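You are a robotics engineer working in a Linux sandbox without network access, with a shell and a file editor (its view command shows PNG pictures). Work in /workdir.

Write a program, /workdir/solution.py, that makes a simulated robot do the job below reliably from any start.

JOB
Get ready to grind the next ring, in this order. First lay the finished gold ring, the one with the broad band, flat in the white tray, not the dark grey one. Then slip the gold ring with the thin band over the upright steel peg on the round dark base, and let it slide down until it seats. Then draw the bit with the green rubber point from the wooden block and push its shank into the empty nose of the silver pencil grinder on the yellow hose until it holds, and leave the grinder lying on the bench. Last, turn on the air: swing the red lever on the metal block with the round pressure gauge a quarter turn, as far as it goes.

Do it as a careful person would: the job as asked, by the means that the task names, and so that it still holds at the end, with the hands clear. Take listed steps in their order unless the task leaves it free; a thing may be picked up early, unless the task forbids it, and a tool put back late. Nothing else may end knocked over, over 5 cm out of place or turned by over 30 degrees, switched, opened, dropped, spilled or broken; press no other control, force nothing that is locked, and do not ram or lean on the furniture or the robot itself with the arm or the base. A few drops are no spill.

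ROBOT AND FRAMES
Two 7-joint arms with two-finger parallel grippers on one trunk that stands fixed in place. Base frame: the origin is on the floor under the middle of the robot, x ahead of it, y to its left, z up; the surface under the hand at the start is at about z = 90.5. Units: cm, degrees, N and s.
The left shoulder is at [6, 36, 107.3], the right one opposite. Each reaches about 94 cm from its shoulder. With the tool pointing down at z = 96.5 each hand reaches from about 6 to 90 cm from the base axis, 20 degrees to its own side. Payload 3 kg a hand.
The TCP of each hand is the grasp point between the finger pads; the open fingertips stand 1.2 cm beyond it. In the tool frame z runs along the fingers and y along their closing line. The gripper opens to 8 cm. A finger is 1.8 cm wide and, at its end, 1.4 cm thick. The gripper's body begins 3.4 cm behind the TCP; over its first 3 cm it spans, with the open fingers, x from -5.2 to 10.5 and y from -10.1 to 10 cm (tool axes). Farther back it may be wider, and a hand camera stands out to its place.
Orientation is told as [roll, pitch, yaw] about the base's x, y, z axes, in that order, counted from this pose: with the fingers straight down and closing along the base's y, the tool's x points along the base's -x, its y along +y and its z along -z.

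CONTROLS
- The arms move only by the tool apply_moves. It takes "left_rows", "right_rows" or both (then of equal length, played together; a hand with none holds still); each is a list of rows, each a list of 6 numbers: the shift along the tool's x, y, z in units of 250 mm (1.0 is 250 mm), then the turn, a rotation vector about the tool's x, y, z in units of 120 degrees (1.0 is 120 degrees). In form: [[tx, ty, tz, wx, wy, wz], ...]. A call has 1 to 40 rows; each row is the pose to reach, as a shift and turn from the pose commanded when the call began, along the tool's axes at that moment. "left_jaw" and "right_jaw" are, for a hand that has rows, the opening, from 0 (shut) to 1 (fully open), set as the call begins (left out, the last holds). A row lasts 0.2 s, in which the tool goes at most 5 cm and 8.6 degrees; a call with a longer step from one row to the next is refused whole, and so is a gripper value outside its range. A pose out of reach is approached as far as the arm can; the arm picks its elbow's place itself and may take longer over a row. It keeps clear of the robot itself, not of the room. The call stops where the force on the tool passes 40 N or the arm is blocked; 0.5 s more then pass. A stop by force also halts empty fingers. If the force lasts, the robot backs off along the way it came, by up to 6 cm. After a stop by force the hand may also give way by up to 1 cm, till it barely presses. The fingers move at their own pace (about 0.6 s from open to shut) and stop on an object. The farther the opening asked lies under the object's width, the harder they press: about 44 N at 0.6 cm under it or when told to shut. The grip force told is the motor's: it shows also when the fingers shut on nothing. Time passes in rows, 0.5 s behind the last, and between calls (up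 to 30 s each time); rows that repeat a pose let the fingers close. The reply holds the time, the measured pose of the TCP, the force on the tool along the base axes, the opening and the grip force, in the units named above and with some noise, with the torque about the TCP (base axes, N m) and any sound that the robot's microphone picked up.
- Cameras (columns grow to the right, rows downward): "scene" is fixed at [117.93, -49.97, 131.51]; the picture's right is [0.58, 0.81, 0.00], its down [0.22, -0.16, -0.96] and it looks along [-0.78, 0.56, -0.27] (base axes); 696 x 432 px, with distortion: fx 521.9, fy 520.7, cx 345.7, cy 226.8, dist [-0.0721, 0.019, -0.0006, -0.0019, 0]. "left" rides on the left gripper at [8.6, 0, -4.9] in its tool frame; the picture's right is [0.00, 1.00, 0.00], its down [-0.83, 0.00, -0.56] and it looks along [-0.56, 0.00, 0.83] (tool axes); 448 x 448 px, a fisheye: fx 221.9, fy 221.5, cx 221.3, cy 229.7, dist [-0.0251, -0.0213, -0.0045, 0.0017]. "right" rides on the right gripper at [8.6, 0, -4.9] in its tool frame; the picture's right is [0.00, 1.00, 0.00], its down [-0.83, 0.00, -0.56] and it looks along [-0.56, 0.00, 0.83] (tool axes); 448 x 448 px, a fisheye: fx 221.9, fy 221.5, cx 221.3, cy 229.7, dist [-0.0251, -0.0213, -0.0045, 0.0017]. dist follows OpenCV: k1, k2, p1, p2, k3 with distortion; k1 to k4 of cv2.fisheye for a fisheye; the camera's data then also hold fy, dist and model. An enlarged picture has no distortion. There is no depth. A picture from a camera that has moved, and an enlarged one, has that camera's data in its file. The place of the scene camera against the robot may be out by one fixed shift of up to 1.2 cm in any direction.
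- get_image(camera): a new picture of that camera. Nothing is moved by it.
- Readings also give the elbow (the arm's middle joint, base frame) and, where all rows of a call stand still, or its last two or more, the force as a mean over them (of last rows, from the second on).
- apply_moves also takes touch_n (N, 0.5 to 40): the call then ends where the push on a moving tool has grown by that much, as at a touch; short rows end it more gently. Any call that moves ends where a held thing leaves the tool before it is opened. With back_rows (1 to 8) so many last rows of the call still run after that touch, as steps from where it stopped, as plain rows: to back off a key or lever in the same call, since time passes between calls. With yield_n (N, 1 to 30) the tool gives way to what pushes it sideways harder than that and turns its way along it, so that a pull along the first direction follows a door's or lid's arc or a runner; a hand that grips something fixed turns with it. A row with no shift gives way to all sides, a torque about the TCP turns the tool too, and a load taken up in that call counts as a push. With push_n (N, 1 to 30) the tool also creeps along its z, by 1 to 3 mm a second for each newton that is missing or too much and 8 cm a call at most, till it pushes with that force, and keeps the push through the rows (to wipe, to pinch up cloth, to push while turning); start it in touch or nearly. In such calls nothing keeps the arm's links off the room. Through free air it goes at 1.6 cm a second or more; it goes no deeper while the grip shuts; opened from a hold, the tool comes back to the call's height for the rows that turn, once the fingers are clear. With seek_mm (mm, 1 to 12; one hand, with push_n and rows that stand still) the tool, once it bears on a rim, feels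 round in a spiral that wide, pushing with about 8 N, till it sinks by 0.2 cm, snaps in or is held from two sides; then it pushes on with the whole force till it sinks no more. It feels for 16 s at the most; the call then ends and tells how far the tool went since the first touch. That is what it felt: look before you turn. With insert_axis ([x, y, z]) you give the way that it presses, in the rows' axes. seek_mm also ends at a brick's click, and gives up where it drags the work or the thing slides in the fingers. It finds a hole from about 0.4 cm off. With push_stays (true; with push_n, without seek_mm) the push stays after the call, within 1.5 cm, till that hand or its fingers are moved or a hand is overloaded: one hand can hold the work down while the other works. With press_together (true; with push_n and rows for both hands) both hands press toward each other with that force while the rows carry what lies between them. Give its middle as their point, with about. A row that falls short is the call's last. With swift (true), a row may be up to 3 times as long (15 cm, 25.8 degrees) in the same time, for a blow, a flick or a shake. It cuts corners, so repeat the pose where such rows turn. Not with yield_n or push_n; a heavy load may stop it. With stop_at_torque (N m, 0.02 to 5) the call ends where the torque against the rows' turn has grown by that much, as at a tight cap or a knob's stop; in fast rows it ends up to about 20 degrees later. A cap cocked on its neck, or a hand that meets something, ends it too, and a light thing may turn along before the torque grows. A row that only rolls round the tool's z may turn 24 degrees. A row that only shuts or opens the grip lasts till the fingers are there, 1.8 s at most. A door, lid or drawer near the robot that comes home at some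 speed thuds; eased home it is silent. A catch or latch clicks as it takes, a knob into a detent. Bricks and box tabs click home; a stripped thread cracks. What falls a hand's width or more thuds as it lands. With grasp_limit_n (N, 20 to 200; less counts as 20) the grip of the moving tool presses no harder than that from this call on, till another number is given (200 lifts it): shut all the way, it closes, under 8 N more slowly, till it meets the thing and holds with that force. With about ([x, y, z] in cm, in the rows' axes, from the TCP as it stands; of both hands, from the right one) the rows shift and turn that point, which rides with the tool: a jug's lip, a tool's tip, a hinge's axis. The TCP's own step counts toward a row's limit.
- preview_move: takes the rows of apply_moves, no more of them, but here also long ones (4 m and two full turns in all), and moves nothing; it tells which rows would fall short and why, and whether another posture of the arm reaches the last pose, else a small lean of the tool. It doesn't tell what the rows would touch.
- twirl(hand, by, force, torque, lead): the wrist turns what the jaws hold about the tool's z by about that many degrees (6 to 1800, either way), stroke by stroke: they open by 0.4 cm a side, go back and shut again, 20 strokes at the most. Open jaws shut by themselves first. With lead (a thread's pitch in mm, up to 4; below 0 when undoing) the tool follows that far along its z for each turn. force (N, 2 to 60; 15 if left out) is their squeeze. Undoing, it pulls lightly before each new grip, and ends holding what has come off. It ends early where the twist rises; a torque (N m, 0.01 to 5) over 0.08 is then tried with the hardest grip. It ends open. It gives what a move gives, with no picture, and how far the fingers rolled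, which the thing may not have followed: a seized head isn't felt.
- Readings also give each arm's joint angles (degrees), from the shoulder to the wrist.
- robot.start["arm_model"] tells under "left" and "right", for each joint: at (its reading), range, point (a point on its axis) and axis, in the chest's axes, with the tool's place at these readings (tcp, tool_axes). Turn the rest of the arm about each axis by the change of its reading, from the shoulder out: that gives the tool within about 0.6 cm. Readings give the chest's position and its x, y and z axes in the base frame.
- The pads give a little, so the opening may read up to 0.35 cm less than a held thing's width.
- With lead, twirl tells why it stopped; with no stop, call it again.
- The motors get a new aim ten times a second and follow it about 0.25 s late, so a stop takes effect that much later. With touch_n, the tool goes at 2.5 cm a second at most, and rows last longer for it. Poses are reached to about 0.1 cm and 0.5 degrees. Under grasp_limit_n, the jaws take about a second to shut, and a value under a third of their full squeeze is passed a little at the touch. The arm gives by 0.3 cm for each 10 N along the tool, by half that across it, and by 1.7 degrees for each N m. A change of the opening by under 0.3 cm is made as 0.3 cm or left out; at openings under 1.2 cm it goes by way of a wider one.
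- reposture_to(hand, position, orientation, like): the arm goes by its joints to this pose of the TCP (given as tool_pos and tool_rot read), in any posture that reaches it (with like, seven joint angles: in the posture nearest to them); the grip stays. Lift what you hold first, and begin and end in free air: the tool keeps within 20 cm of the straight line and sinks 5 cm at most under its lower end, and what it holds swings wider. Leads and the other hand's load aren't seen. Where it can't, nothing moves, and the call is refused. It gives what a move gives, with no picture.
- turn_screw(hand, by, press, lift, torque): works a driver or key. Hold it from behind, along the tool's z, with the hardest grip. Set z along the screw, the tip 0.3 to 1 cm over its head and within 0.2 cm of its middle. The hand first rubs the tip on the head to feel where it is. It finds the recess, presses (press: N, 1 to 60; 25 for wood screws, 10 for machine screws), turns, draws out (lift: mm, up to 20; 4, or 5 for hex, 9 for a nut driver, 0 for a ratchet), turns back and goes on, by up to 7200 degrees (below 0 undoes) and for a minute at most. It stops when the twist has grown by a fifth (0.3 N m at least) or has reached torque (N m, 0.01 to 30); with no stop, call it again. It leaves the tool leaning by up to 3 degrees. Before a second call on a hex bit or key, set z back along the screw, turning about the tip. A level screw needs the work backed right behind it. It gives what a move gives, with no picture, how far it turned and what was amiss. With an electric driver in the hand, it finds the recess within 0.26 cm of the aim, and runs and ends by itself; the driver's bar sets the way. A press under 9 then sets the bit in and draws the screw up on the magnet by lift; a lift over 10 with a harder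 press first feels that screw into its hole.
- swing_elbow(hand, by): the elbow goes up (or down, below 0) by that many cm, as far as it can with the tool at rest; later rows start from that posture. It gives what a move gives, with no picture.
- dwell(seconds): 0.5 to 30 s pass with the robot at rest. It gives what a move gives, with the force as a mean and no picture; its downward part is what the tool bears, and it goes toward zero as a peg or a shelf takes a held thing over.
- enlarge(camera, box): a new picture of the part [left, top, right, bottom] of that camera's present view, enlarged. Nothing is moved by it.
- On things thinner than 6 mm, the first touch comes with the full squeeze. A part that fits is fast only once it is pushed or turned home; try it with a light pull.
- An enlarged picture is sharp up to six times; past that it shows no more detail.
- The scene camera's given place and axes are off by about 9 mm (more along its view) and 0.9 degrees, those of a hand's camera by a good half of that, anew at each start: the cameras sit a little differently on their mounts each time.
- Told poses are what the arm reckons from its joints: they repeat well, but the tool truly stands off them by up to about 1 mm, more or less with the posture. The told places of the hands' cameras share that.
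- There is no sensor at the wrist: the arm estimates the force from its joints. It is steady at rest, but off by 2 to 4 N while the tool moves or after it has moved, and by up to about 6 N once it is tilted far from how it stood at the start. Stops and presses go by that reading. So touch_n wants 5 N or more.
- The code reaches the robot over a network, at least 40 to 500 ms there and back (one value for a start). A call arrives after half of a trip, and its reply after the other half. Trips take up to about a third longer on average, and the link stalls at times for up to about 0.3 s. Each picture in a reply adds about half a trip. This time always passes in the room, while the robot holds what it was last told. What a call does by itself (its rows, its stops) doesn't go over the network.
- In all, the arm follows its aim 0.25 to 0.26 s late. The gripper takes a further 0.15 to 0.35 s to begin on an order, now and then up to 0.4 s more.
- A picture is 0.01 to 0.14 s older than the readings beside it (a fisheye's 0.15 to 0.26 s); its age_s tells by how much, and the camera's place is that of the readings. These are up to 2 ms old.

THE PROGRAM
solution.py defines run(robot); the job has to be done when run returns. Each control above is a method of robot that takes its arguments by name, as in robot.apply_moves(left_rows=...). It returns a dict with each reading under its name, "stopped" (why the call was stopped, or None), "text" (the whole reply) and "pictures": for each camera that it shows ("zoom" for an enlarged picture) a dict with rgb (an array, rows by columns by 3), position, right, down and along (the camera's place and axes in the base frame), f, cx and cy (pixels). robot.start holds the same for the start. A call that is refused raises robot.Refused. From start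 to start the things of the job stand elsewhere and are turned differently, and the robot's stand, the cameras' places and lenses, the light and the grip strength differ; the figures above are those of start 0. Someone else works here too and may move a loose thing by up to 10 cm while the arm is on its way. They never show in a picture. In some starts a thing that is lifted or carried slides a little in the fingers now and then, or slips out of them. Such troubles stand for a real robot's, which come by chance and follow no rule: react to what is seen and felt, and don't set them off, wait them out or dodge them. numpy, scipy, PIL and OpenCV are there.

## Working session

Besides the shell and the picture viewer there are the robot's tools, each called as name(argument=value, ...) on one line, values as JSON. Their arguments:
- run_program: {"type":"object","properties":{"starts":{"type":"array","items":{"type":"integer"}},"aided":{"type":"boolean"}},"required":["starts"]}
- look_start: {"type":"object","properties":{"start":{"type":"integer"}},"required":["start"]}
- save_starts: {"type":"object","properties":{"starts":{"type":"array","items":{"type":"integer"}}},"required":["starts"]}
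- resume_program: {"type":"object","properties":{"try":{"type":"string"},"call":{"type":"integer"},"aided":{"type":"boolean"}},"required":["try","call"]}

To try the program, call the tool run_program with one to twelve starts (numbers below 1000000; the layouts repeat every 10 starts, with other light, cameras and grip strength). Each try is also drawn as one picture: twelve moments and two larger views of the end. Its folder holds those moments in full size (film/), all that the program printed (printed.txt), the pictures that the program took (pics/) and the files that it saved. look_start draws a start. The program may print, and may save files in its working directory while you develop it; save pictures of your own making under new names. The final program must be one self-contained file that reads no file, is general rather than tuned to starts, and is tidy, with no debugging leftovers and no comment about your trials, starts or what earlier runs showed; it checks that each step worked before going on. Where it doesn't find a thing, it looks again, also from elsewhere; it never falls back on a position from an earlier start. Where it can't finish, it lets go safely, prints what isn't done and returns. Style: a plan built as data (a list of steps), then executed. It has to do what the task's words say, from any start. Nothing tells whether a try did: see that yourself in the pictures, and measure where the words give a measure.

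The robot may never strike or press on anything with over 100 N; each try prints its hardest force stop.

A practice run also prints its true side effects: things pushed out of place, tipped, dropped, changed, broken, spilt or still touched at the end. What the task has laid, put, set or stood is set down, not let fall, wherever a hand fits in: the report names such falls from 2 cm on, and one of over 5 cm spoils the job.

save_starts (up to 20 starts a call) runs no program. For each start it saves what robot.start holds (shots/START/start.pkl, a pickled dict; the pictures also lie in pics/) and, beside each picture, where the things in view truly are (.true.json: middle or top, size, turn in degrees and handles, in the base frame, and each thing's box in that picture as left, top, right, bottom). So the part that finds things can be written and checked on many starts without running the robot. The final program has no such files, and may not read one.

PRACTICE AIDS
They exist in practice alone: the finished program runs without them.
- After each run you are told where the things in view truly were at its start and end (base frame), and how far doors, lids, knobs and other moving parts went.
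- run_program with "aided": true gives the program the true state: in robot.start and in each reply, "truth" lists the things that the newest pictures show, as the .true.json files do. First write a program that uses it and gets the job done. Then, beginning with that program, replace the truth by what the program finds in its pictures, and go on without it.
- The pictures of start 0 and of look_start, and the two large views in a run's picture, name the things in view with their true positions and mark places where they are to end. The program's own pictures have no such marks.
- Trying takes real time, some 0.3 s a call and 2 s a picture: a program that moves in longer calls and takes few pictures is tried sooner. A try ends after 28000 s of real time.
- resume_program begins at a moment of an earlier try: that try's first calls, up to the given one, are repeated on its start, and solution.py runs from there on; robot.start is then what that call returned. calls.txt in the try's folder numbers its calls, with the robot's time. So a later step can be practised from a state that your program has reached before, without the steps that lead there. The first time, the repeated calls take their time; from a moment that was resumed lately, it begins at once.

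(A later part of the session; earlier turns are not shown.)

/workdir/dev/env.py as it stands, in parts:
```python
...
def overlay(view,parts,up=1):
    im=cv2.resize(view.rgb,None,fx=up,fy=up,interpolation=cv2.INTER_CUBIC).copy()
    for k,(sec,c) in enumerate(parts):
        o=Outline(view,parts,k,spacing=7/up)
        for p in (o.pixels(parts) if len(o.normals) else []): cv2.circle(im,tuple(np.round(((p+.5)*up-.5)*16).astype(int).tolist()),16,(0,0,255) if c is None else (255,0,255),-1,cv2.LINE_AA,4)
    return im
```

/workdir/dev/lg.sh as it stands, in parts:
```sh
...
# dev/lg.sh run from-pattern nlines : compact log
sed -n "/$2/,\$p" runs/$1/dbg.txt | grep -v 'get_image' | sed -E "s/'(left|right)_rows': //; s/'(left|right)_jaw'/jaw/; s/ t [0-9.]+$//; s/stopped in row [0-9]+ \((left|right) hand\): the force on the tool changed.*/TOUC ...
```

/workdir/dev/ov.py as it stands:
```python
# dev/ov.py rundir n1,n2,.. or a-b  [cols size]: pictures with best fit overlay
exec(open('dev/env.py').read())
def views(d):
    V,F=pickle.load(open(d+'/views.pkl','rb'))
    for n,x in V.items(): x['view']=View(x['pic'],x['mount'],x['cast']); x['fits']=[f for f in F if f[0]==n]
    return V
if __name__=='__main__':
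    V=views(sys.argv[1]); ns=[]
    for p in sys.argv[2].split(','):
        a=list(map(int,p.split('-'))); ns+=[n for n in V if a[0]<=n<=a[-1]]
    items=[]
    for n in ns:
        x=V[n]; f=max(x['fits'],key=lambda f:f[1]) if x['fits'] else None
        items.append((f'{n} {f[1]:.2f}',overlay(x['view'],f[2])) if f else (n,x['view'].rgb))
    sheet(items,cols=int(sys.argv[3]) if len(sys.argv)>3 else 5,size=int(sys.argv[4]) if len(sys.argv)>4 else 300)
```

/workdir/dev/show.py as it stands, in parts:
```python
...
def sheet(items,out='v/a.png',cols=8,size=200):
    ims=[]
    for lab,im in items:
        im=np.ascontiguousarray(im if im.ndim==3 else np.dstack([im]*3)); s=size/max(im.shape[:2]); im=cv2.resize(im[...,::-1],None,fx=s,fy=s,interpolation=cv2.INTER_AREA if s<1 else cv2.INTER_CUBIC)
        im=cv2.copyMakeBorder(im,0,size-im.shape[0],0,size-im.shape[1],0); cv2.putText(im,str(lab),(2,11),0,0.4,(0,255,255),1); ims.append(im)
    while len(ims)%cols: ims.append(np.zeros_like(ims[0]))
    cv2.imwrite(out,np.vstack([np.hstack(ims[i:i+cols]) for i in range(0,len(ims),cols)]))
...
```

run_program(starts=[46,47,48,49,50,51,52,53])

```text
start 46: the program ran to its end; ended at 377 s after 226 calls; force stops 0; side effects: none; picture: runs/022_start46/film.png
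truly, at the start (base frame, cm): broad cast ring middle [46.5, 23.2, 90.8], turned 10.0 degrees; white ring tray top [46.1, 33.8, 90.8], turned -8.0 degrees; rough ring middle [45.7, -5.8, 90.7], turned 51.0 degrees; steel ring peg top [44.6, 5.2, 94.4], turned 47.0 degrees; pencil air grinder middle [62.5, -5.2, 91.5], turned 80.0 degrees; red air cock middle [69.0, -28.7, 96.7], turned to 0.0 degrees (shut 0.0, open 90.0); wooden ring stick middle [66.8, 31.0, 91.6], turned 94.0 degrees; white ring tray middle [46.1, 33.8, 91.3], turned -8.0 degrees; red rouge bar middle [75.0, 24.0, 91.6], turned 100.0 degrees; white felt bob middle [81.0, 15.0, 93.5], turned 90.0 degrees; blow gun trigger middle [67.2, 3.7, 91.4], turned to -0.0 degrees (shut 0.0, open 14.0); steel ring peg middle [44.6, 5.2, 94.7], turned 47.0 degrees; blue blow gun middle [69.6, 6.5, 91.4], turned 90.0 degrees; green rubber point middle [81.1, 9.1, 93.6], turned 90.0 degrees; wooden bit block middle [81.0, 12.0, 91.5], turned 90.0 degrees; yellow polishing cloth middle [75.2, 45.3, 90.6], its own corners [[84.0, 36.8, 90.6], [83.6, 53.6, 90.7], [66.9, 53.4, 90.8], [67.2, 36.7, 90.6]], 100% lying open
truly, at the end (base frame, cm): broad cast ring middle [46.0, 33.7, 91.2], turned 0.0 degrees; white ring tray top [46.1, 33.8, 90.8], turned -8.0 degrees; rough ring middle [44.7, 5.2, 95.4], turned -18.0 degrees; steel ring peg top [44.6, 5.2, 94.4], turned 47.0 degrees; pencil air grinder middle [62.8, -5.1, 91.5], turned 80.0 degrees; red air cock middle [70.8, -27.0, 96.7], turned to 90.0 degrees (shut 0.0, open 90.0); white ring tray middle [46.1, 33.8, 91.3], turned -8.0 degrees; wooden ring stick middle [66.8, 31.0, 91.6], turned 94.0 degrees; vice jaw middle [38.2, -57.0, 97.5], slid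 to -0.0 (shut 0.0, open 8.0); red rouge bar middle [75.0, 24.0, 91.6], turned 100.0 degrees; vice screw bar middle [30.7, -57.0, 95.1], turned to -0.0 degrees (shut 0.0, open 200.0); yellow polishing cloth middle [75.2, 45.3, 90.6], its own corners [[84.0, 36.8, 90.6], [83.6, 53.6, 90.7], [66.9, 53.4, 90.8], [67.2, 36.7, 90.6]], 100% lying open; cotton polishing mop middle [71.0, -45.5, 102.0], turned to 0.0 degrees (shut 0.0, open 360.0); steel ring peg middle [44.6, 5.2, 94.7], turned 47.0 degrees; white felt bob middle [81.0, 15.2, 93.5], turned 90.0 degrees; blow gun trigger middle [67.2, 3.7, 91.4], turned to -0.0 degrees (shut 0.0, open 14.0)
truly, parts that move: red air cock turns from 0 (shut) to 90 (open) degrees: 0 at the start, 0 to 90 on the way, 90 at the end; blow gun trigger turns from 0 (shut) to 14 (open) degrees: -0 at the start, -0 to -0 on the way, -0 at the end; vice jaw slides from 0 (shut) to 80 (open) mm: -0 at the start, -0 to -0 on the way, -0 at the end; vice screw bar turns from 0 (shut) to 200 (open) degrees: -0 at the start, -0 to -0 on the way, -0 at the end; cotton polishing mop turns from 0 (shut) to 360 (open) degrees: 0 at the start, 0 to 0 on the way, 0 at the end; knurled throttle collar turns from 0 (shut) to 90 (open) degrees: 0 at the start, 0 to 0.1 on the way, 0.1 at the end; press ram slides from 0 (shut) to 42 (open) mm: 0 at the start, 0 to 0 on the way, 0 at the end; blue cleaner button slides from 0 (shut) to 2 (open) mm: -0 at the start, -0 to -0 on the way, -0 at the end
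Setback while trying to push the green bit into the grinder's nose: the bit didn't snap in
Setback while trying to push the green bit into the grinder's nose: the bit didn't snap in
All done.

start 47: the program ran to its end; ended at 388 s after 239 calls; force stops 0; side effects: none; picture: runs/022_start47/film.png
truly, at the start (base frame, cm): broad cast ring middle [35.0, 40.0, 90.8], turned 12.0 degrees; white ring tray top [50.0, 41.6, 90.8], turned -80.0 degrees; rough ring middle [53.2, 6.7, 90.7], turned -176.0 degrees; steel ring peg top [45.9, 25.5, 94.4], turned 102.0 degrees; pencil air grinder middle [57.5, -5.2, 91.5], turned 80.0 degrees; red air cock middle [64.0, -28.8, 96.7], turned to 0.0 degrees (shut 0.0, open 90.0); steel ring peg middle [45.9, 25.5, 94.7], turned 102.0 degrees; wooden ring stick middle [61.8, 31.0, 91.6], turned 94.0 degrees; white ring tray middle [50.0, 41.6, 91.3], turned -80.0 degrees; knurled throttle collar middle [55.2, -5.1, 91.4], turned to 0.0 degrees (shut 0.0, open 90.0); red rouge bar middle [70.0, 24.0, 91.6], turned 100.0 degrees; yellow grinder hose middle [66.2, -16.8, 91.8]; blow gun trigger middle [62.2, 3.7, 91.4], turned to -0.0 degrees (shut 0.0, open 14.0)
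truly, at the end (base frame, cm): broad cast ring middle [49.9, 41.6, 91.2], turned 1.0 degrees; white ring tray top [50.0, 41.6, 90.8], turned -80.0 degrees; rough ring middle [53.4, 6.8, 90.7], turned 179.0 degrees; steel ring peg top [45.9, 25.5, 94.4], turned 102.0 degrees; pencil air grinder middle [57.5, -5.2, 91.5], turned 80.0 degrees; red air cock middle [64.0, -28.8, 96.7], turned to 0.0 degrees (shut 0.0, open 90.0); white ring tray middle [50.0, 41.6, 91.3], turned -80.0 degrees; steel ring peg middle [45.9, 25.5, 94.7], turned 102.0 degrees; wooden ring stick middle [61.8, 31.0, 91.6], turned 94.0 degrees; red rouge bar middle [70.0, 24.0, 91.6], turned 100.0 degrees; vice jaw middle [33.2, -57.0, 97.5], slid to -0.0 (shut 0.0, open 8.0); yellow polishing cloth middle [70.2, 45.2, 90.6], its own corners [[79.0, 36.8, 90.6], [78.6, 53.5, 90.7], [61.9, 53.3, 90.8], [62.2, 36.7, 90.6]], 100% lying open; cotton polishing mop middle [66.0, -45.6, 102.0], turned to 0.0 degrees (shut 0.0, open 360.0); vice screw bar middle [25.7, -57.0, 95.1], turned to -0.0 degrees (shut 0.0, open 200.0); white felt bob middle [76.0, 15.0, 93.5], turned 90.0 degrees; blow gun trigger middle [62.2, 3.7, 91.4], turned to -0.0 degrees (shut 0.0, open 14.0)
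truly, parts that move: red air cock turns from 0 (shut) to 90 (open) degrees: 0 at the start, 0 to 0 on the way, 0 at the end; knurled throttle collar turns from 0 (shut) to 90 (open) degrees: 0 at the start, 0 to 0 on the way, 0 at the end; blow gun trigger turns from 0 (shut) to 14 (open) degrees: -0 at the start, -0 to -0 on the way, -0 at the end; vice jaw slides from 0 (shut) to 80 (open) mm: -0 at the start, -0 to -0 on the way, -0 at the end; cotton polishing mop turns from 0 (shut) to 360 (open) degrees: 0 at the start, 0 to 0 on the way, 0 at the end; vice screw bar turns from 0 (shut) to 200 (open) degrees: -0 at the start, -0 to -0 on the way, -0 at the end; press ram slides from 0 (shut) to 42 (open) mm: 0 at the start, 0 to 0 on the way, 0 at the end; bench scale tare button slides from 0 (shut) to 2 (open) mm: -0 at the start, -0 to -0 on the way, -0 at the end
Setback while trying to slip the thin ring over the peg: the ring sits badly in the fingers
Setback while trying to slip the thin ring over the peg: the ring sits badly in the fingers
Setback while trying to slip the thin ring over the peg: the ring sits badly in the fingers
Setback while trying to slip the thin ring over the peg: the ring sits badly in the fingers
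Setback while trying to slip the thin ring over the peg: the ring sits badly in the fingers
Not done: slip the thin ring over the peg; push the green bit into the grinder's nose; leave the grinder lying on the bench; turn on the air

start 48: the program ran to its end; ended at 356 s after 200 calls; force stops 0; side effects: none; picture: runs/022_start48/film.png
truly, at the start (base frame, cm): broad cast ring middle [46.5, 13.9, 90.8], turned 70.0 degrees; white ring tray top [48.2, 33.0, 90.8], turned -158.0 degrees; rough ring middle [49.8, 2.9, 90.7], turned 125.0 degrees; steel ring peg top [36.9, 1.9, 94.4], turned 91.0 degrees; pencil air grinder middle [57.5, -10.2, 91.5], turned 80.0 degrees; red air cock middle [64.0, -33.8, 96.7], turned to 0.0 degrees (shut 0.0, open 90.0); cotton polishing mop middle [66.0, -50.6, 102.0], turned to 0.0 degrees (shut 0.0, open 360.0); wooden ring stick middle [61.8, 26.0, 91.6], turned 94.0 degrees; red rouge bar middle [70.0, 19.0, 91.6], turned 100.0 degrees; white felt bob middle [76.0, 10.0, 93.5], turned 90.0 degrees; green rubber point middle [76.1, 4.1, 93.6], turned 90.0 degrees; yellow grinder hose middle [66.2, -21.8, 91.8]; wooden bit block middle [76.0, 7.0, 91.5], turned 90.0 degrees; white ring tray middle [48.2, 33.0, 91.3], turned -158.0 degrees; yellow polishing cloth middle [70.2, 40.2, 90.6], its own corners [[79.0, 31.8, 90.6], [78.6, 48.5, 90.7], [61.9, 48.3, 90.8], [62.2, 31.7, 90.6]], 100% lying open; blue blow gun middle [64.6, 1.5, 91.4], turned 90.0 degrees
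truly, at the end (base frame, cm): broad cast ring middle [48.1, 33.1, 91.2], turned -3.0 degrees; white ring tray top [48.2, 33.0, 90.8], turned -158.0 degrees; rough ring middle [36.8, 2.0, 95.4], turned 131.0 degrees; steel ring peg top [36.9, 1.9, 94.4], turned 91.0 degrees; pencil air grinder middle [57.7, -10.2, 91.5], turned 80.0 degrees; red air cock middle [65.8, -32.0, 96.7], turned to 90.0 degrees (shut 0.0, open 90.0); white ring tray middle [48.2, 33.0, 91.3], turned -158.0 degrees; wooden ring stick middle [61.8, 26.0, 91.6], turned 94.0 degrees; yellow polishing cloth middle [70.2, 40.2, 90.6], its own corners [[79.0, 31.8, 90.6], [78.6, 48.5, 90.7], [61.9, 48.3, 90.8], [62.2, 31.7, 90.6]], 100% lying open; red rouge bar middle [70.0, 19.0, 91.6], turned 100.0 degrees; cotton polishing mop middle [66.0, -50.6, 102.0], turned to 0.0 degrees (shut 0.0, open 360.0); vice jaw middle [33.2, -62.0, 97.5], slid to -0.0 (shut 0.0, open 8.0); vice screw bar middle [25.7, -62.0, 95.1], turned to -0.0 degrees (shut 0.0, open 200.0); white felt bob middle [76.0, 10.1, 93.5], turned 91.0 degrees; press ram middle [83.0, 56.0, 104.2], slid to 0.0 (shut 0.0, open 4.2); steel ring peg middle [36.9, 1.9, 94.7], turned 91.0 degrees
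truly, parts that move: red air cock turns from 0 (shut) to 90 (open) degrees: 0 at the start, 0 to 90 on the way, 90 at the end; cotton polishing mop turns from 0 (shut) to 360 (open) degrees: 0 at the start, 0 to 0 on the way, 0 at the end; vice jaw slides from 0 (shut) to 80 (open) mm: -0 at the start, -0 to -0 on the way, -0 at the end; blow gun trigger turns from 0 (shut) to 14 (open) degrees: -0 at the start, -0 to -0 on the way, -0 at the end; knurled throttle collar turns from 0 (shut) to 90 (open) degrees: 0 at the start, 0 to 0 on the way, 0 at the end; press ram slides from 0 (shut) to 42 (open) mm: 0 at the start, 0 to 0 on the way, 0 at the end; bench scale tare button slides from 0 (shut) to 2 (open) mm: -0 at the start, -0 to -0 on the way, -0 at the end; press lever turns from 0 (shut) to 110 (open) degrees: -0 at the start, -0 to -0 on the way, -0 at the end
Setback while trying to push the green bit into the grinder's nose: the bit didn't snap in
All done.

start 49: the program ran to its end; ended at 334 s after 171 calls; force stops 1, the hardest at 40 N; side effects: none; picture: runs/022_start49/film.png
truly, at the start (base frame, cm): broad cast ring middle [40.3, 40.5, 90.8], turned -16.0 degrees; white ring tray top [52.6, 49.6, 90.8], turned -89.0 degrees; rough ring middle [46.5, 24.3, 90.7], turned -56.0 degrees; steel ring peg top [44.0, 5.9, 94.4], turned 83.0 degrees; pencil air grinder middle [57.5, -5.2, 91.5], turned 80.0 degrees; red air cock middle [64.0, -28.8, 96.7], turned to 0.0 degrees (shut 0.0, open 90.0); wooden ring stick middle [61.8, 31.0, 91.6], turned 94.0 degrees; knurled throttle collar middle [55.2, -5.1, 91.4], turned to 0.0 degrees (shut 0.0, open 90.0); steel ring peg middle [44.0, 5.9, 94.7], turned 83.0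 degrees; yellow grinder hose middle [66.2, -16.8, 91.8]; cotton polishing mop middle [66.0, -45.6, 102.0], turned to 0.0 degrees (shut 0.0, open 360.0); red rouge bar middle [70.0, 24.0, 91.6], turned 100.0 degrees; blow gun trigger middle [62.2, 3.7, 91.4], turned to -0.0 degrees (shut 0.0, open 14.0); white ring tray middle [52.6, 49.6, 91.3], turned -89.0 degrees; blue blow gun middle [64.6, 6.5, 91.4], turned 90.0 degrees; white felt bob middle [76.0, 15.0, 93.5], turned 90.0 degrees
truly, at the end (base frame, cm): broad cast ring middle [52.5, 49.5, 91.2], turned -16.0 degrees; white ring tray top [52.6, 49.5, 90.8], turned -89.0 degrees; rough ring middle [44.1, 5.9, 95.4], turned -16.0 degrees; steel ring peg top [44.0, 5.9, 94.4], turned 83.0 degrees; pencil air grinder middle [57.7, -5.3, 91.5], turned 80.0 degrees; red air cock middle [65.8, -27.0, 96.7], turned to 90.0 degrees (shut 0.0, open 90.0); wooden ring stick middle [61.8, 31.0, 91.6], turned 94.0 degrees; white ring tray middle [52.6, 49.5, 91.3], turned -89.0 degrees; red rouge bar middle [70.0, 24.0, 91.6], turned 100.0 degrees; vice jaw middle [33.2, -57.0, 97.5], slid to -0.0 (shut 0.0, open 8.0); yellow polishing cloth middle [70.2, 45.2, 90.6], its own corners [[79.0, 36.8, 90.6], [78.6, 53.5, 90.7], [61.9, 53.3, 90.8], [62.2, 36.7, 90.6]], 100% lying open; cotton polishing mop middle [66.0, -45.6, 102.0], turned to 0.0 degrees (shut 0.0, open 360.0); vice screw bar middle [25.7, -57.0, 95.1], turned to -0.0 degrees (shut 0.0, open 200.0); white felt bob middle [76.0, 15.1, 93.5], turned 91.0 degrees; steel ring peg middle [44.0, 5.9, 94.7], turned 83.0 degrees; blow gun trigger middle [62.2, 3.7, 91.4], turned to -0.0 degrees (shut 0.0, open 14.0)
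truly, parts that move: red air cock turns from 0 (shut) to 90 (open) degrees: 0 at the start, 0 to 90 on the way, 90 at the end; knurled throttle collar turns from 0 (shut) to 90 (open) degrees: 0 at the start, 0 to 0.1 on the way, 0.1 at the end; cotton polishing mop turns from 0 (shut) to 360 (open) degrees: 0 at the start, 0 to 0 on the way, 0 at the end; blow gun trigger turns from 0 (shut) to 14 (open) degrees: -0 at the start, -0 to -0 on the way, -0 at the end; vice jaw slides from 0 (shut) to 80 (open) mm: -0 at the start, -0 to -0 on the way, -0 at the end; vice screw bar turns from 0 (shut) to 200 (open) degrees: -0 at the start, -0 to -0 on the way, -0 at the end; press ram slides from 0 (shut) to 42 (open) mm: 0 at the start, 0 to 0 on the way, 0 at the end; press lever turns from 0 (shut) to 110 (open) degrees: -0 at the start, -0 to -0 on the way, -0 at the end
All done.

start 50: the program ran to its end; ended at 287 s after 173 calls; force stops 0; side effects: none; picture: runs/022_start50/film.png
truly, at the start (base frame, cm): broad cast ring middle [56.2, 8.3, 90.8], turned -55.0 degrees; white ring tray top [50.7, 46.3, 90.8], turned 179.0 degrees; rough ring middle [60.1, 21.9, 90.7], turned -97.0 degrees; steel ring peg top [48.2, -7.0, 94.4], turned 179.0 degrees; pencil air grinder middle [62.5, -5.2, 91.5], turned 80.0 degrees; red air cock middle [69.0, -28.7, 96.7], turned to 0.0 degrees (shut 0.0, open 90.0); cotton polishing mop middle [71.0, -45.5, 102.0], turned to 0.0 degrees (shut 0.0, open 360.0); wooden ring stick middle [66.8, 31.0, 91.6], turned 94.0 degrees; yellow grinder hose middle [71.6, -17.0, 91.9]; red rouge bar middle [75.0, 24.0, 91.6], turned 100.0 degrees; steel ring peg middle [48.2, -7.0, 94.7], turned 179.0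 degrees; knurled throttle collar middle [60.2, -5.1, 91.4], turned to 0.0 degrees (shut 0.0, open 90.0); white ring tray middle [50.7, 46.3, 91.3], turned 179.0 degrees; white felt bob middle [81.0, 15.0, 93.5], turned 90.0 degrees; blow gun trigger middle [67.2, 3.7, 91.4], turned to -0.0 degrees (shut 0.0, open 14.0); vice jaw middle [38.2, -57.0, 97.5], slid to -0.0 (shut 0.0, open 8.0)
truly, at the end (base frame, cm): broad cast ring middle [50.6, 46.3, 91.2], turned -14.0 degrees; white ring tray top [50.7, 46.3, 90.8], turned 179.0 degrees; rough ring middle [48.1, -7.0, 95.4], turned -168.0 degrees; steel ring peg top [48.2, -7.0, 94.4], turned 179.0 degrees; pencil air grinder middle [62.8, -5.1, 91.5], turned 79.0 degrees; red air cock middle [70.8, -27.0, 96.7], turned to 90.0 degrees (shut 0.0, open 90.0); white ring tray middle [50.7, 46.3, 91.3], turned 179.0 degrees; wooden ring stick middle [66.8, 31.0, 91.6], turned 94.0 degrees; vice jaw middle [38.2, -57.0, 97.5], slid to -0.0 (shut 0.0, open 8.0); red rouge bar middle [75.0, 24.0, 91.6], turned 100.0 degrees; vice screw bar middle [30.7, -57.0, 95.1], turned to -0.0 degrees (shut 0.0, open 200.0); yellow polishing cloth middle [75.2, 45.3, 90.6], its own corners [[84.0, 36.8, 90.6], [83.6, 53.6, 90.7], [66.9, 53.4, 90.8], [67.2, 36.7, 90.6]], 100% lying open; cotton polishing mop middle [71.0, -45.5, 102.0], turned to 0.0 degrees (shut 0.0, open 360.0); white felt bob middle [81.0, 15.1, 93.5], turned 90.0 degrees; blow gun trigger middle [67.2, 3.7, 91.4], turned to -0.0 degrees (shut 0.0, open 14.0); blue blow gun middle [69.6, 6.5, 91.4], turned 90.0 degrees
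truly, parts that move: red air cock turns from 0 (shut) to 90 (open) degrees: 0 at the start, 0 to 90 on the way, 90 at the end; cotton polishing mop turns from 0 (shut) to 360 (open) degrees: 0 at the start, 0 to 0 on the way, 0 at the end; knurled throttle collar turns from 0 (shut) to 90 (open) degrees: 0 at the start, 0 to 0.1 on the way, 0.1 at the end; blow gun trigger turns from 0 (shut) to 14 (open) degrees: -0 at the start, -0 to -0 on the way, -0 at the end; vice jaw slides from 0 (shut) to 80 (open) mm: -0 at the start, -0 to -0 on the way, -0 at the end; vice screw bar turns from 0 (shut) to 200 (open) degrees: -0 at the start, -0 to -0 on the way, -0 at the end; press ram slides from 0 (shut) to 42 (open) mm: 0 at the start, 0 to 0 on the way, 0 at the end; bench scale tare button slides from 0 (shut) to 2 (open) mm: -0 at the start, -0 to -0 on the way, -0 at the end
All done.

start 51: the program ran to its end; ended at 289 s after 170 calls; force stops 0; side effects: none; picture: runs/022_start51/film.png
truly, at the start (base frame, cm): broad cast ring middle [33.7, 30.2, 90.8], turned 93.0 degrees; white ring tray top [41.9, 50.5, 90.8], turned -162.0 degrees; rough ring middle [42.9, 15.4, 90.7], turned -112.0 degrees; steel ring peg top [38.4, 5.8, 94.4], turned -19.0 degrees; pencil air grinder middle [57.5, -0.2, 91.5], turned 80.0 degrees; red air cock middle [64.0, -23.8, 96.7], turned to 0.0 degrees (shut 0.0, open 90.0); cotton polishing mop middle [66.0, -40.6, 102.0], turned to 0.0 degrees (shut 0.0, open 360.0); yellow grinder hose middle [66.2, -11.8, 91.8]; knurled throttle collar middle [55.2, -0.1, 91.4], turned to 0.0 degrees (shut 0.0, open 90.0); blue blow gun hose middle [71.8, 0.2, 91.0]; blow gun trigger middle [62.2,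 8.7, 91.4], turned to -0.0 degrees (shut 0.0, open 14.0); steel ring peg middle [38.4, 5.8, 94.7], turned -19.0 degrees; blue blow gun middle [64.6, 11.5, 91.4], turned 90.0 degrees; wooden ring stick middle [61.8, 36.0, 91.6], turned 94.0 degrees
truly, at the end (base frame, cm): broad cast ring middle [41.5, 50.6, 91.2], turned -169.0 degrees; white ring tray top [41.9, 50.5, 90.8], turned -163.0 degrees; rough ring middle [38.5, 5.8, 95.4], turned -22.0 degrees; steel ring peg top [38.4, 5.8, 94.4], turned -19.0 degrees; pencil air grinder middle [57.6, -0.1, 91.5], turned 79.0 degrees; red air cock middle [65.8, -22.0, 96.7], turned to 90.0 degrees (shut 0.0, open 90.0); wooden ring stick middle [61.8, 36.0, 91.6], turned 94.0 degrees; red rouge bar middle [70.0, 29.0, 91.6], turned 100.0 degrees; vice jaw middle [33.2, -52.0, 97.5], slid to -0.0 (shut 0.0, open 8.0); white ring tray middle [41.9, 50.5, 91.3], turned -163.0 degrees; cotton polishing mop middle [66.0, -40.6, 102.0], turned to 0.0 degrees (shut 0.0, open 360.0); yellow polishing cloth middle [70.2, 50.2, 90.6], its own corners [[79.0, 41.8, 90.6], [78.6, 58.5, 90.7], [61.9, 58.3, 90.8], [62.2, 41.7, 90.6]], 100% lying open; vice screw bar middle [25.7, -52.0, 95.1], turned to -0.0 degrees (shut 0.0, open 200.0); white felt bob middle [76.0, 20.1, 93.5], turned 91.0 degrees; blow gun trigger middle [62.2, 8.7, 91.4], turned to -0.0 degrees (shut 0.0, open 14.0); blue blow gun middle [64.6, 11.5, 91.4], turned 90.0 degrees
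truly, parts that move: red air cock turns from 0 (shut) to 90 (open) degrees: 0 at the start, 0 to 90 on the way, 90 at the end; cotton polishing mop turns from 0 (shut) to 360 (open) degrees: 0 at the start, 0 to 0 on the way, 0 at the end; knurled throttle collar turns from 0 (shut) to 90 (open) degrees: 0 at the start, 0 to 0 on the way, 0 at the end; blow gun trigger turns from 0 (shut) to 14 (open) degrees: -0 at the start, -0 to -0 on the way, -0 at the end; vice jaw slides from 0 (shut) to 80 (open) mm: -0 at the start, -0 to -0 on the way, -0 at the end; vice screw bar turns from 0 (shut) to 200 (open) degrees: -0 at the start, -0 to -0 on the way, -0 at the end; bench scale tare button slides from 0 (shut) to 2 (open) mm: -0 at the start, -0 to -0 on the way, -0 at the end; press ram slides from 0 (shut) to 42 (open) mm: 0 at the start, 0 to 0 on the way, 0 at the end
All done.

start 52: the program ran to its end; ended at 317 s after 197 calls; force stops 0; side effects: none; picture: runs/022_start52/film.png
truly, at the start (base frame, cm): broad cast ring middle [57.4, 31.4, 90.8], turned 157.0 degrees; white ring tray top [53.0, 48.7, 90.8], turned -6.0 degrees; rough ring middle [52.5, 29.2, 90.7], turned 154.0 degrees; steel ring peg top [46.7, 4.6, 94.4], turned 23.0 degrees; pencil air grinder middle [67.5, -5.2, 91.5], turned 80.0 degrees; red air cock middle [74.0, -28.7, 96.7], turned to 0.0 degrees (shut 0.0, open 90.0); cotton polishing mop middle [76.0, -45.5, 102.0], turned to 0.0 degrees (shut 0.0, open 360.0); steel ring peg middle [46.7, 4.6, 94.7], turned 23.0 degrees; yellow grinder hose middle [76.3, -16.8, 91.8]; knurled throttle collar middle [65.2, -5.1, 91.4], turned to 0.0 degrees (shut 0.0, open 90.0); wooden ring stick middle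 [71.8, 31.0, 91.6], turned 94.0 degrees; white ring tray middle [53.0, 48.7, 91.3], turned -6.0 degrees; blue blow gun hose middle [81.8, -4.8, 91.0]; blow gun trigger middle [72.2, 3.7, 91.4], turned to -0.0 degrees (shut 0.0, open 14.0); blue blow gun middle [74.6, 6.5, 91.4], turned 90.0 degrees; red rouge bar middle [80.0, 24.0, 91.6], turned 100.0 degrees
truly, at the end (base frame, cm): broad cast ring middle [52.8, 48.9, 91.2], turned 119.0 degrees; white ring tray top [53.0, 48.7, 90.8], turned -6.0 degrees; rough ring middle [46.7, 4.5, 95.4], turned -87.0 degrees; steel ring peg top [46.7, 4.6, 94.4], turned 23.0 degrees; pencil air grinder middle [67.7, -5.0, 91.5], turned 78.0 degrees; red air cock middle [75.8, -27.0, 96.7], turned to 90.0 degrees (shut 0.0, open 90.0); white ring tray middle [53.0, 48.7, 91.3], turned -6.0 degrees; vice jaw middle [43.2, -57.0, 97.5], slid to -0.0 (shut 0.0, open 8.0); wooden ring stick middle [71.8, 31.0, 91.6], turned 94.0 degrees; vice screw bar middle [35.7, -57.0, 95.1], turned to -0.0 degrees (shut 0.0, open 200.0); red rouge bar middle [80.0, 24.0, 91.6], turned 100.0 degrees; steel ring peg middle [46.7, 4.6, 94.7], turned 23.0 degrees; yellow polishing cloth middle [80.2, 45.3, 90.6], its own corners [[89.0, 36.8, 90.6], [88.6, 53.6, 90.7], [71.9, 53.4, 90.8], [72.2, 36.7, 90.6]], 100% lying open; cotton polishing mop middle [76.0, -45.5, 102.0], turned to 0.0 degrees (shut 0.0, open 360.0); blow gun trigger middle [72.2, 3.7, 91.4], turned to -0.0 degrees (shut 0.0, open 14.0); white felt bob middle [86.1, 15.5, 93.5], turned 91.0 degrees
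truly, parts that move: red air cock turns from 0 (shut) to 90 (open) degrees: 0 at the start, 0 to 90 on the way, 90 at the end; cotton polishing mop turns from 0 (shut) to 360 (open) degrees: 0 at the start, 0 to 0 on the way, 0 at the end; knurled throttle collar turns from 0 (shut) to 90 (open) degrees: 0 at the start, 0 to 0 on the way, 0 at the end; blow gun trigger turns from 0 (shut) to 14 (open) degrees: -0 at the start, -0 to -0 on the way, -0 at the end; vice jaw slides from 0 (shut) to 80 (open) mm: -0 at the start, -0 to -0 on the way, -0 at the end; vice screw bar turns from 0 (shut) to 200 (open) degrees: -0 at the start, -0 to -0 on the way, -0 at the end; press ram slides from 0 (shut) to 42 (open) mm: 0 at the start, 0 to 0 on the way, 0 at the end; bench scale tare button slides from 0 (shut) to 2 (open) mm: -0 at the start, -0 to -0 on the way, -0 at the end
Setback while trying to slip the thin ring over the peg: the left hand stopped: stopped in row 9 (left hand): the held thing left the tool; the commanded pose is now the measured one
All done.

start 53: the program ran to its end; ended at 330 s after 174 calls; force stops 0; side effects: none; picture: runs/022_start53/film.png
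truly, at the start (base frame, cm): broad cast ring middle [43.7, 10.6, 90.8], turned -29.0 degrees; white ring tray top [43.1, 42.1, 90.8], turned 48.0 degrees; rough ring middle [52.9, 9.2, 90.7], turned -98.0 degrees; steel ring peg top [55.0, 22.5, 94.4], turned -154.0 degrees; pencil air grinder middle [62.5, -0.2, 91.5], turned 80.0 degrees; red air cock middle [69.0, -23.8, 96.7], turned to 0.0 degrees (shut 0.0, open 90.0); steel ring peg middle [55.0, 22.5, 94.7], turned -154.0 degrees; cotton polishing mop middle [71.0, -40.6, 102.0], turned to 0.0 degrees (shut 0.0, open 360.0); wooden ring stick middle [66.8, 36.0, 91.6], turned 94.0 degrees; white ring tray middle [43.1, 42.1, 91.3], turned 48.0 degrees; knurled throttle collar middle [60.2, -0.1, 91.4], turned to 0.0 degrees (shut 0.0, open 90.0); yellow grinder hose middle [71.2, -11.8, 91.8]; blow gun trigger middle [67.2, 8.7, 91.4], turned to -0.0 degrees (shut 0.0, open 14.0); red rouge bar middle [75.0, 29.0, 91.6], turned 100.0 degrees; blue blow gun middle [69.6, 11.5, 91.4], turned 90.0 degrees; white felt bob middle [81.0, 20.0, 93.5], turned 90.0 degrees
truly, at the end (base frame, cm): broad cast ring middle [42.9, 42.1, 91.2], turned -29.0 degrees; white ring tray top [43.1, 42.1, 90.8], turned 48.0 degrees; rough ring middle [54.9, 22.5, 95.4], turned -169.0 degrees; steel ring peg top [55.0, 22.5, 94.4], turned -154.0 degrees; pencil air grinder middle [62.8, 0.1, 91.5], turned 80.0 degrees; red air cock middle [70.8, -22.0, 96.7], turned to 90.0 degrees (shut 0.0, open 90.0); steel ring peg middle [55.0, 22.5, 94.7], turned -154.0 degrees; white ring tray middle [43.1, 42.1, 91.3], turned 48.0 degrees; wooden ring stick middle [66.8, 36.0, 91.6], turned 94.0 degrees; vice jaw middle [38.2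, -52.0, 97.5], slid to -0.0 (shut 0.0, open 8.0); vice screw bar middle [30.7, -52.0, 95.1], turned to -0.0 degrees (shut 0.0, open 200.0); red rouge bar middle [75.0, 29.0, 91.6], turned 100.0 degrees; cotton polishing mop middle [71.0, -40.6, 102.0], turned to 0.0 degrees (shut 0.0, open 360.0); yellow polishing cloth middle [75.2, 50.2, 90.6], its own corners [[84.0, 41.8, 90.6], [83.6, 58.5, 90.7], [66.9, 58.3, 90.8], [67.2, 41.7, 90.6]], 100% lying open; blow gun trigger middle [67.2, 8.6, 91.4], turned to -0.0 degrees (shut 0.0, open 14.0); white felt bob middle [81.0, 20.2, 93.5], turned 91.0 degrees
truly, parts that move: red air cock turns from 0 (shut) to 90 (open) degrees: 0 at the start, 0 to 90 on the way, 90 at the end; cotton polishing mop turns from 0 (shut) to 360 (open) degrees: 0 at the start, 0 to 0 on the way, 0 at the end; knurled throttle collar turns from 0 (shut) to 90 (open) degrees: 0 at the start, 0 to 0.1 on the way, 0.1 at the end; blow gun trigger turns from 0 (shut) to 14 (open) degrees: -0 at the start, -0 to -0 on the way, -0 at the end; vice jaw slides from 0 (shut) to 80 (open) mm: -0 at the start, -0 to -0 on the way, -0 at the end; vice screw bar turns from 0 (shut) to 200 (open) degrees: -0 at the start, -0 to -0 on the way, -0 at the end; blue cleaner button slides from 0 (shut) to 2 (open) mm: -0 at the start, -0 to -0 on the way, -0 at the end
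All done.
```

```bash
cd /workdir && grep -B7 '!!!' runs/022_start47/dbg.txt | cut -c1-150 | grep -E "measure_ring|jaw': 0.0|!!!"; echo; for s in 46 48; do grep -A1 -B12 "seek_mm" runs/022_start$s/dbg.txt | grep -vE "enlarge|^--" | cut -c1-330 | sed -E "s/'(left|right)_rows': //; s/the commanded pose.*measured one//; s/( q[0-9.]+){8,}/ q../"; done; echo; grep -B4 -A3 "passed\|40 N" runs/022_start49/dbg.txt | cut -c1-330
```

```text
 q0.52 q0.51    measure_ring None
!!! the ring sits badly in the fingers
 q0.56 q0.56    measure_ring None
!!! the ring sits badly in the fingers
 q0.48 q0.49    measure_ring None
!!! the ring sits badly in the fingers
 q0.62 q0.53    measure_ring None
!!! the ring sits badly in the fingers
 q0.50 q0.52    measure_ring None
!!! the ring sits badly in the fingers

    measure_held_bit ([-0.05  0.06 -0.75] [0.33 0.   0.94])
133 L {3} [61.67, 6.02, 109.21] [-55.4, -11.0, 15.4] F[1.0, -1.9, -1.8] w0.52   t 217.4
134 L {2} [61.68, 6.16, 109.21] [-55.5, -11.0, 15.4] F[0.9, -1.0, -1.5] w0.52   t 218.5
135 L {2} [61.69, 6.03, 109.21] [-55.5, -11.0, 15.4] F[0.4, -1.7, -1.2] w0.52   t 219.8
 q0.84    measure_nose ([ 61.4    2.51 106.47] [-0.01  0.81  0.59])
    measure_held_bit ([-0.05  0.35 -0.75] [0.33 0.   0.95])
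138 L {2} [61.55, 5.55, 109.14] [-55.0, -11.2, 15.7] F[-0.6, -3.1, -1.8] w0.52   t 221.6
139 L {2} [61.66, 5.57, 109.11] [-55.5, -11.0, 15.8] F[0.8, -2.5, -2.3] w0.52   t 222.6
140 L {2} [61.59, 5.58, 109.13] [-55.5, -11.0, 15.3] F[0.5, -1.8, -0.7] w0.52   t 223.7
141 L {'touch_n': 6.0, 16} [61.59, 4.91, 108.63] [-55.5, -11.0, 15.4] F[-0.7, -1.2, -2.2] w0.52 stopped in row 13 (left hand): the force on the tool changed by as much as was asked; the commanded pose now lies on the row's line, as far along as the tool got  t 227.0
142 L {'push_n': 20, 'seek_mm': 3, 'insert_axis': [0.31, -0.0, 0.95], 3} [61.44, 3.49, 107.3] [-56.0, -9.6, 14.8] F[0.8, -2.9, -0.1] w0.52 stopped in row 3 (left hand): it sank and bears again, or is held from two sides;   t 242.7
   TEXT time_s: 242.7 | left_tool_pos: [61.44, 3.49, 107.3] | left_tool_rot: [-56.0, -9.6, 14.8] | left_wrist_force: [0.8, -2.9, -0.1] | left_mean force: [0.39, 4.89, 4.23] | left_wrist_torque: [0.1, 0.09, -0.14] | left_width: 0.52 | left_gripper_force: 39.8 | left_joint angles: [55.3, 6.7, -30.0, 121.5, 86.0, 37.3, -30.9] | lef
    measure_held_bit None
160 L {2} [61.53, 6.63, 110.04] [-54.7, -14.0, 19.1] F[0.5, -2.2, -2.1] w0.52   t 260.7
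161 L {2} [61.4, 6.76, 110.0] [-54.6, -14.0, 19.1] F[1.4, -3.8, -2.3] w0.52   t 261.8
162 L {2} [61.5, 6.65, 110.0] [-55.3, -14.3, 19.3] F[0.2, -2.2, -0.6] w0.52   t 262.8
 q0.83    measure_nose ([ 61.35   2.31 106.57] [-0.   0.8  0.6])
    measure_held_bit ([-0.1   0.04 -0.77] [0.38 0.   0.92])
165 L {5} [61.17, 5.46, 109.03] [-54.6, -14.0, 19.1] F[0.4, -2.0, -1.4] w0.52   t 265.3
166 L {2} [61.3, 5.47, 109.11] [-54.6, -14.0, 19.1] F[-1.0, -2.4, -0.4] w0.52   t 266.3
167 L {2} [61.2, 5.45, 109.02] [-54.6, -14.0, 19.1] F[-0.3, -2.7, -0.6] w0.52   t 267.4
168 L {'touch_n': 6.0, 16} [61.22, 4.83, 108.52] [-54.6, -14.0, 19.1] F[0.2, -0.5, 0.1] w0.52 stopped in row 11 (left hand): the force on the tool changed by as much as was asked; the commanded pose now lies on the row's line, as far along as the tool got  t 270.3
169 L {'push_n': 25, 'seek_mm': 3, 'insert_axis': [0.4, -0.01, 0.92], 3} [61.54, 4.09, 107.86] [-54.6, -14.0, 19.2] F[0.1, -1.7, -0.7] w0.52 stopped in row 3 (left hand): it sank and bears again, or is held from two sides;   t 274.3
   TEXT time_s: 274.3 | left_tool_pos: [61.54, 4.09, 107.86] | left_tool_rot: [-54.6, -14.0, 19.2] | left_wrist_force: [0.1, -1.7, -0.7] | left_mean force: [-0.22, 7.59, 5.61] | left_wrist_torque: [-0.06, 0.04, -0.02] | left_width: 0.52 | left_gripper_force: 40.1 | left_joint angles: [54.2, 4.9, -26.2, 122.8, 88.3, 28.2, -33.2] 
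    measure_held_bit ([-0.21  0.37 -0.71] [0.34 0.   0.94])
184 L {2} [61.53, 6.61, 110.2] [-54.4, -10.2, 13.9] F[0.9, -2.6, -2.7] w0.52   t 289.0
185 L {2} [61.53, 6.63, 110.18] [-55.0, -10.5, 14.0] F[1.4, -2.9, -0.5] w0.52   t 290.1
186 L {2} [61.51, 6.51, 110.2] [-55.0, -10.5, 14.5] F[0.5, -2.5, -1.9] w0.52   t 291.1
 q0.86    measure_nose ([ 61.28   2.41 106.66] [0.   0.8  0.61])
    measure_held_bit ([-0.23  0.4  -0.71] [0.37 0.   0.93])
189 L {4} [61.83, 5.33, 109.42] [-54.5, -10.7, 13.9] F[-0.2, -3.4, -1.1] w0.52   t 293.3
190 L {2} [61.81, 5.43, 109.41] [-54.8, -10.0, 14.4] F[-0.8, -2.3, -2.1] w0.52   t 294.4
191 L {2} [61.84, 5.42, 109.3] [-55.0, -10.5, 14.0] F[0.1, -2.8, -0.5] w0.52   t 295.4
192 L {'touch_n': 6.0, 16} [61.9, 4.75, 108.74] [-55.0, -10.5, 13.9] F[0.9, -0.6, -1.1] w0.52 stopped in row 12 (left hand): the force on the tool changed by as much as was asked; the commanded pose now lies on the row's line, as far along as the tool got  t 298.4
193 L {'push_n': 25, 'seek_mm': 3, 'insert_axis': [0.3, 0.02, 0.95], 3} [62.27, 3.2, 107.27] [-54.4, -8.8, 11.6] F[-0.3, -2.1, -1.1] w0.56 stopped in row 3 (left hand): it sank and bears again, or is held from two sides;  snap t 311.8
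   TEXT time_s: 311.8 | left_tool_pos: [62.27, 3.2, 107.27] | left_tool_rot: [-54.4, -8.8, 11.6] | left_wrist_force: [-0.3, -2.1, -1.1] | left_mean force: [0.73, 6.62, 5.57] | left_wrist_torque: [-0.01, -0.01, 0.14] | left_width: 0.56 | left_gripper_force: 40.0 | left_joint angles: [48.8, 8.4, -24.6, 118.8, 80.7, 40.4, -27.8] | 
    measure_held_bit None
131 L {3} [56.33, 0.93, 108.94] [-56.6, -13.1, 19.4] F[3.5, 1.9, 0.3] w0.56   t 231.8
132 L {2} [56.25, 0.92, 108.94] [-56.6, -13.1, 19.0] F[3.9, 1.0, 0.1] w0.56   t 233.0
 q0.83    measure_nose ([ 56.21  -2.68 106.32] [0.   0.81 0.59])
    measure_held_bit ([-0.18 -0.05 -0.55] [0.43 0.   0.9 ])
135 L {2} [56.44, 0.7, 108.74] [-56.1, -13.3, 18.8] F[1.9, 0.2, -0.5] w0.56   t 235.4
136 L {2} [56.45, 0.83, 108.74] [-56.8, -13.6, 19.0] F[2.4, 1.0, -0.1] w0.56   t 236.6
137 L {2} [56.45, 0.74, 108.73] [-56.6, -13.1, 19.0] F[1.6, 0.7, -1.1] w0.56   t 237.8
138 L {'touch_n': 6.0, 16} [56.43, 0.16, 108.28] [-56.6, -13.1, 18.9] F[1.2, 1.2, 0.5] w0.56 stopped in row 10 (left hand): the force on the tool changed by as much as was asked; the commanded pose now lies on the row's line, as far along as the tool got  t 240.7
139 L {'push_n': 20, 'seek_mm': 3, 'insert_axis': [0.39, 0.0, 0.92], 3} [56.85, -1.21, 107.09] [-56.5, -13.2, 19.8] F[1.5, 3.2, -0.5] w0.56 stopped in row 3 (left hand): it sank and bears again, or is held from two sides;   t 250.6
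   TEXT time_s: 250.6 | left_tool_pos: [56.85, -1.21, 107.09] | left_tool_rot: [-56.5, -13.2, 19.8] | left_wrist_force: [1.5, 3.2, -0.5] | left_mean force: [1.3, 7.03, 4.59] | left_wrist_torque: [-0.5, 0.07, -0.29] | left_width: 0.56 | left_gripper_force: 26.1 | left_joint angles: [45.4, 3.4, -8.6, 124.8, 98.5, 21.2, -38.3] | le
    measure_held_bit None
158 L {2} [56.09, 0.88, 108.93] [-56.7, -14.6, 20.8] F[3.1, 0.4, -1.7] w0.56   t 270.9
159 L {2} [56.08, 0.88, 108.93] [-56.7, -14.5, 21.3] F[2.6, 0.4, 0.1] w0.56   t 272.1
160 L {2} [56.23, 0.87, 108.98] [-57.0, -15.0, 21.4] F[2.6, 0.6, 0.6] w0.56   t 273.2
 q0.82    measure_nose ([ 56.19  -2.76 106.29] [-0.    0.81  0.59])
    measure_held_bit None
163 L {2} [55.95, 0.69, 108.76] [-56.8, -14.5, 21.3] F[2.8, 1.0, 0.1] w0.56   t 275.6
164 L {2} [56.05, 0.66, 108.64] [-56.8, -14.5, 21.4] F[3.7, -0.9, 0.3] w0.56   t 276.8
165 L {2} [56.02, 0.69, 108.73] [-57.0, -15.0, 20.9] F[1.5, -0.4, 0.1] w0.56   t 277.9
166 L {'touch_n': 6.0, 16} [56.02, 0.08, 108.3] [-57.0, -15.0, 20.9] F[2.8, 0.2, -0.1] w0.56 stopped in row 11 (left hand): the force on the tool changed by as much as was asked; the commanded pose now lies on the row's line, as far along as the tool got  t 280.9
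167 L {'push_n': 25, 'seek_mm': 3, 'insert_axis': [0.43, 0.0, 0.9], 3} [56.14, -2.05, 106.89] [-57.1, -15.3, 21.5] F[2.9, -0.8, -1.0] w0.56 stopped in row 3 (left hand): it sank and bears again, or is held from two sides;  snap t 286.7
   TEXT time_s: 286.7 | left_tool_pos: [56.14, -2.05, 106.89] | left_tool_rot: [-57.1, -15.3, 21.5] | left_wrist_force: [2.9, -0.8, -1.0] | left_mean force: [1.14, 10.97, 7.31] | left_wrist_torque: [-0.21, 0.21, -0.29] | left_width: 0.56 | left_gripper_force: 26.4 | left_joint angles: [44.8, 3.7, -5.8, 124.4, 105.8, 17.7, -45.0]

76 L {'left_rows': 2} [46.19, 24.56, 93.59] [0.0, -0.1, -40.1] F[-0.1, 1.4, 1.2] w3.28   t 139.7
77 L {'left_rows': 2} [46.25, 24.51, 93.69] [0.0, -0.1, -40.1] F[1.2, 1.1, 0.7] w3.28   t 141.0
78 L {'left_rows': 2} [46.31, 24.58, 93.6] [0.0, -0.1, -40.1] F[1.3, 0.6, 1.4] w3.28   t 142.3
79 L {'touch_n': 8.0, 'left_rows': 5} [46.21, 24.59, 92.32] [-0.1, -0.1, -40.1] F[0.2, 1.3, 1.9] w3.28   t 144.2
80 L {'touch_n': 5.0, 'left_rows': 14} [46.24, 24.59, 91.69] [0.0, -0.1, -40.1] F[-0.3, 1.5, 1.7] w3.28 stopped in row 7 (left hand): the force on the tool passed its limit at 40 N (the readings are from after the stop); the commanded pose is now the measured one  t 146.4
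81 L {'left_rows': 3, 'left_jaw': 0.0} [46.24, 24.59, 91.69] [-0.1, -0.1, -40.1] F[-0.7, 1.1, 0.9] w2.0   t 148.3
82 L {'left_rows': 4} [46.23, 24.58, 94.21] [-0.1, -0.1, -40.1] F[-0.3, -0.3, 0.6] w2.0   t 150.0
83 enlarge {'camera': 'left', 'box': [174, 269, 260, 355]}
```

```bash
cd /workdir && python3 - <<'EOF'
exec(open('dev/ov.py').read().split("if __name__")[0])
items=[]
V=views('runs/022_start47')
for n,x in V.items():
    if x['fits'] and x['width']<2.3 and x['view'].fisheye is None:
        f=x['fits'][-1]; items.append((f'47.{n} {f[1]:.2f}',overlay(x['view'],f[2])))
items=items[:4]; items.append(('raw',V[int(items[-1][0].split()[0][3:])]['view'].rgb))
for d,ns in (('runs/022_start46',range(126,138)),('runs/022_start48',range(124,135))):
    V=views(d); k=[n for n in ns if n in V][-5:]
    items+=[(f'{d[-2:]}.{n}',V[n]['view'].rgb) for n in k]
sheet(items,cols=5,size=300)
EOF
```

```text
(no output)
```

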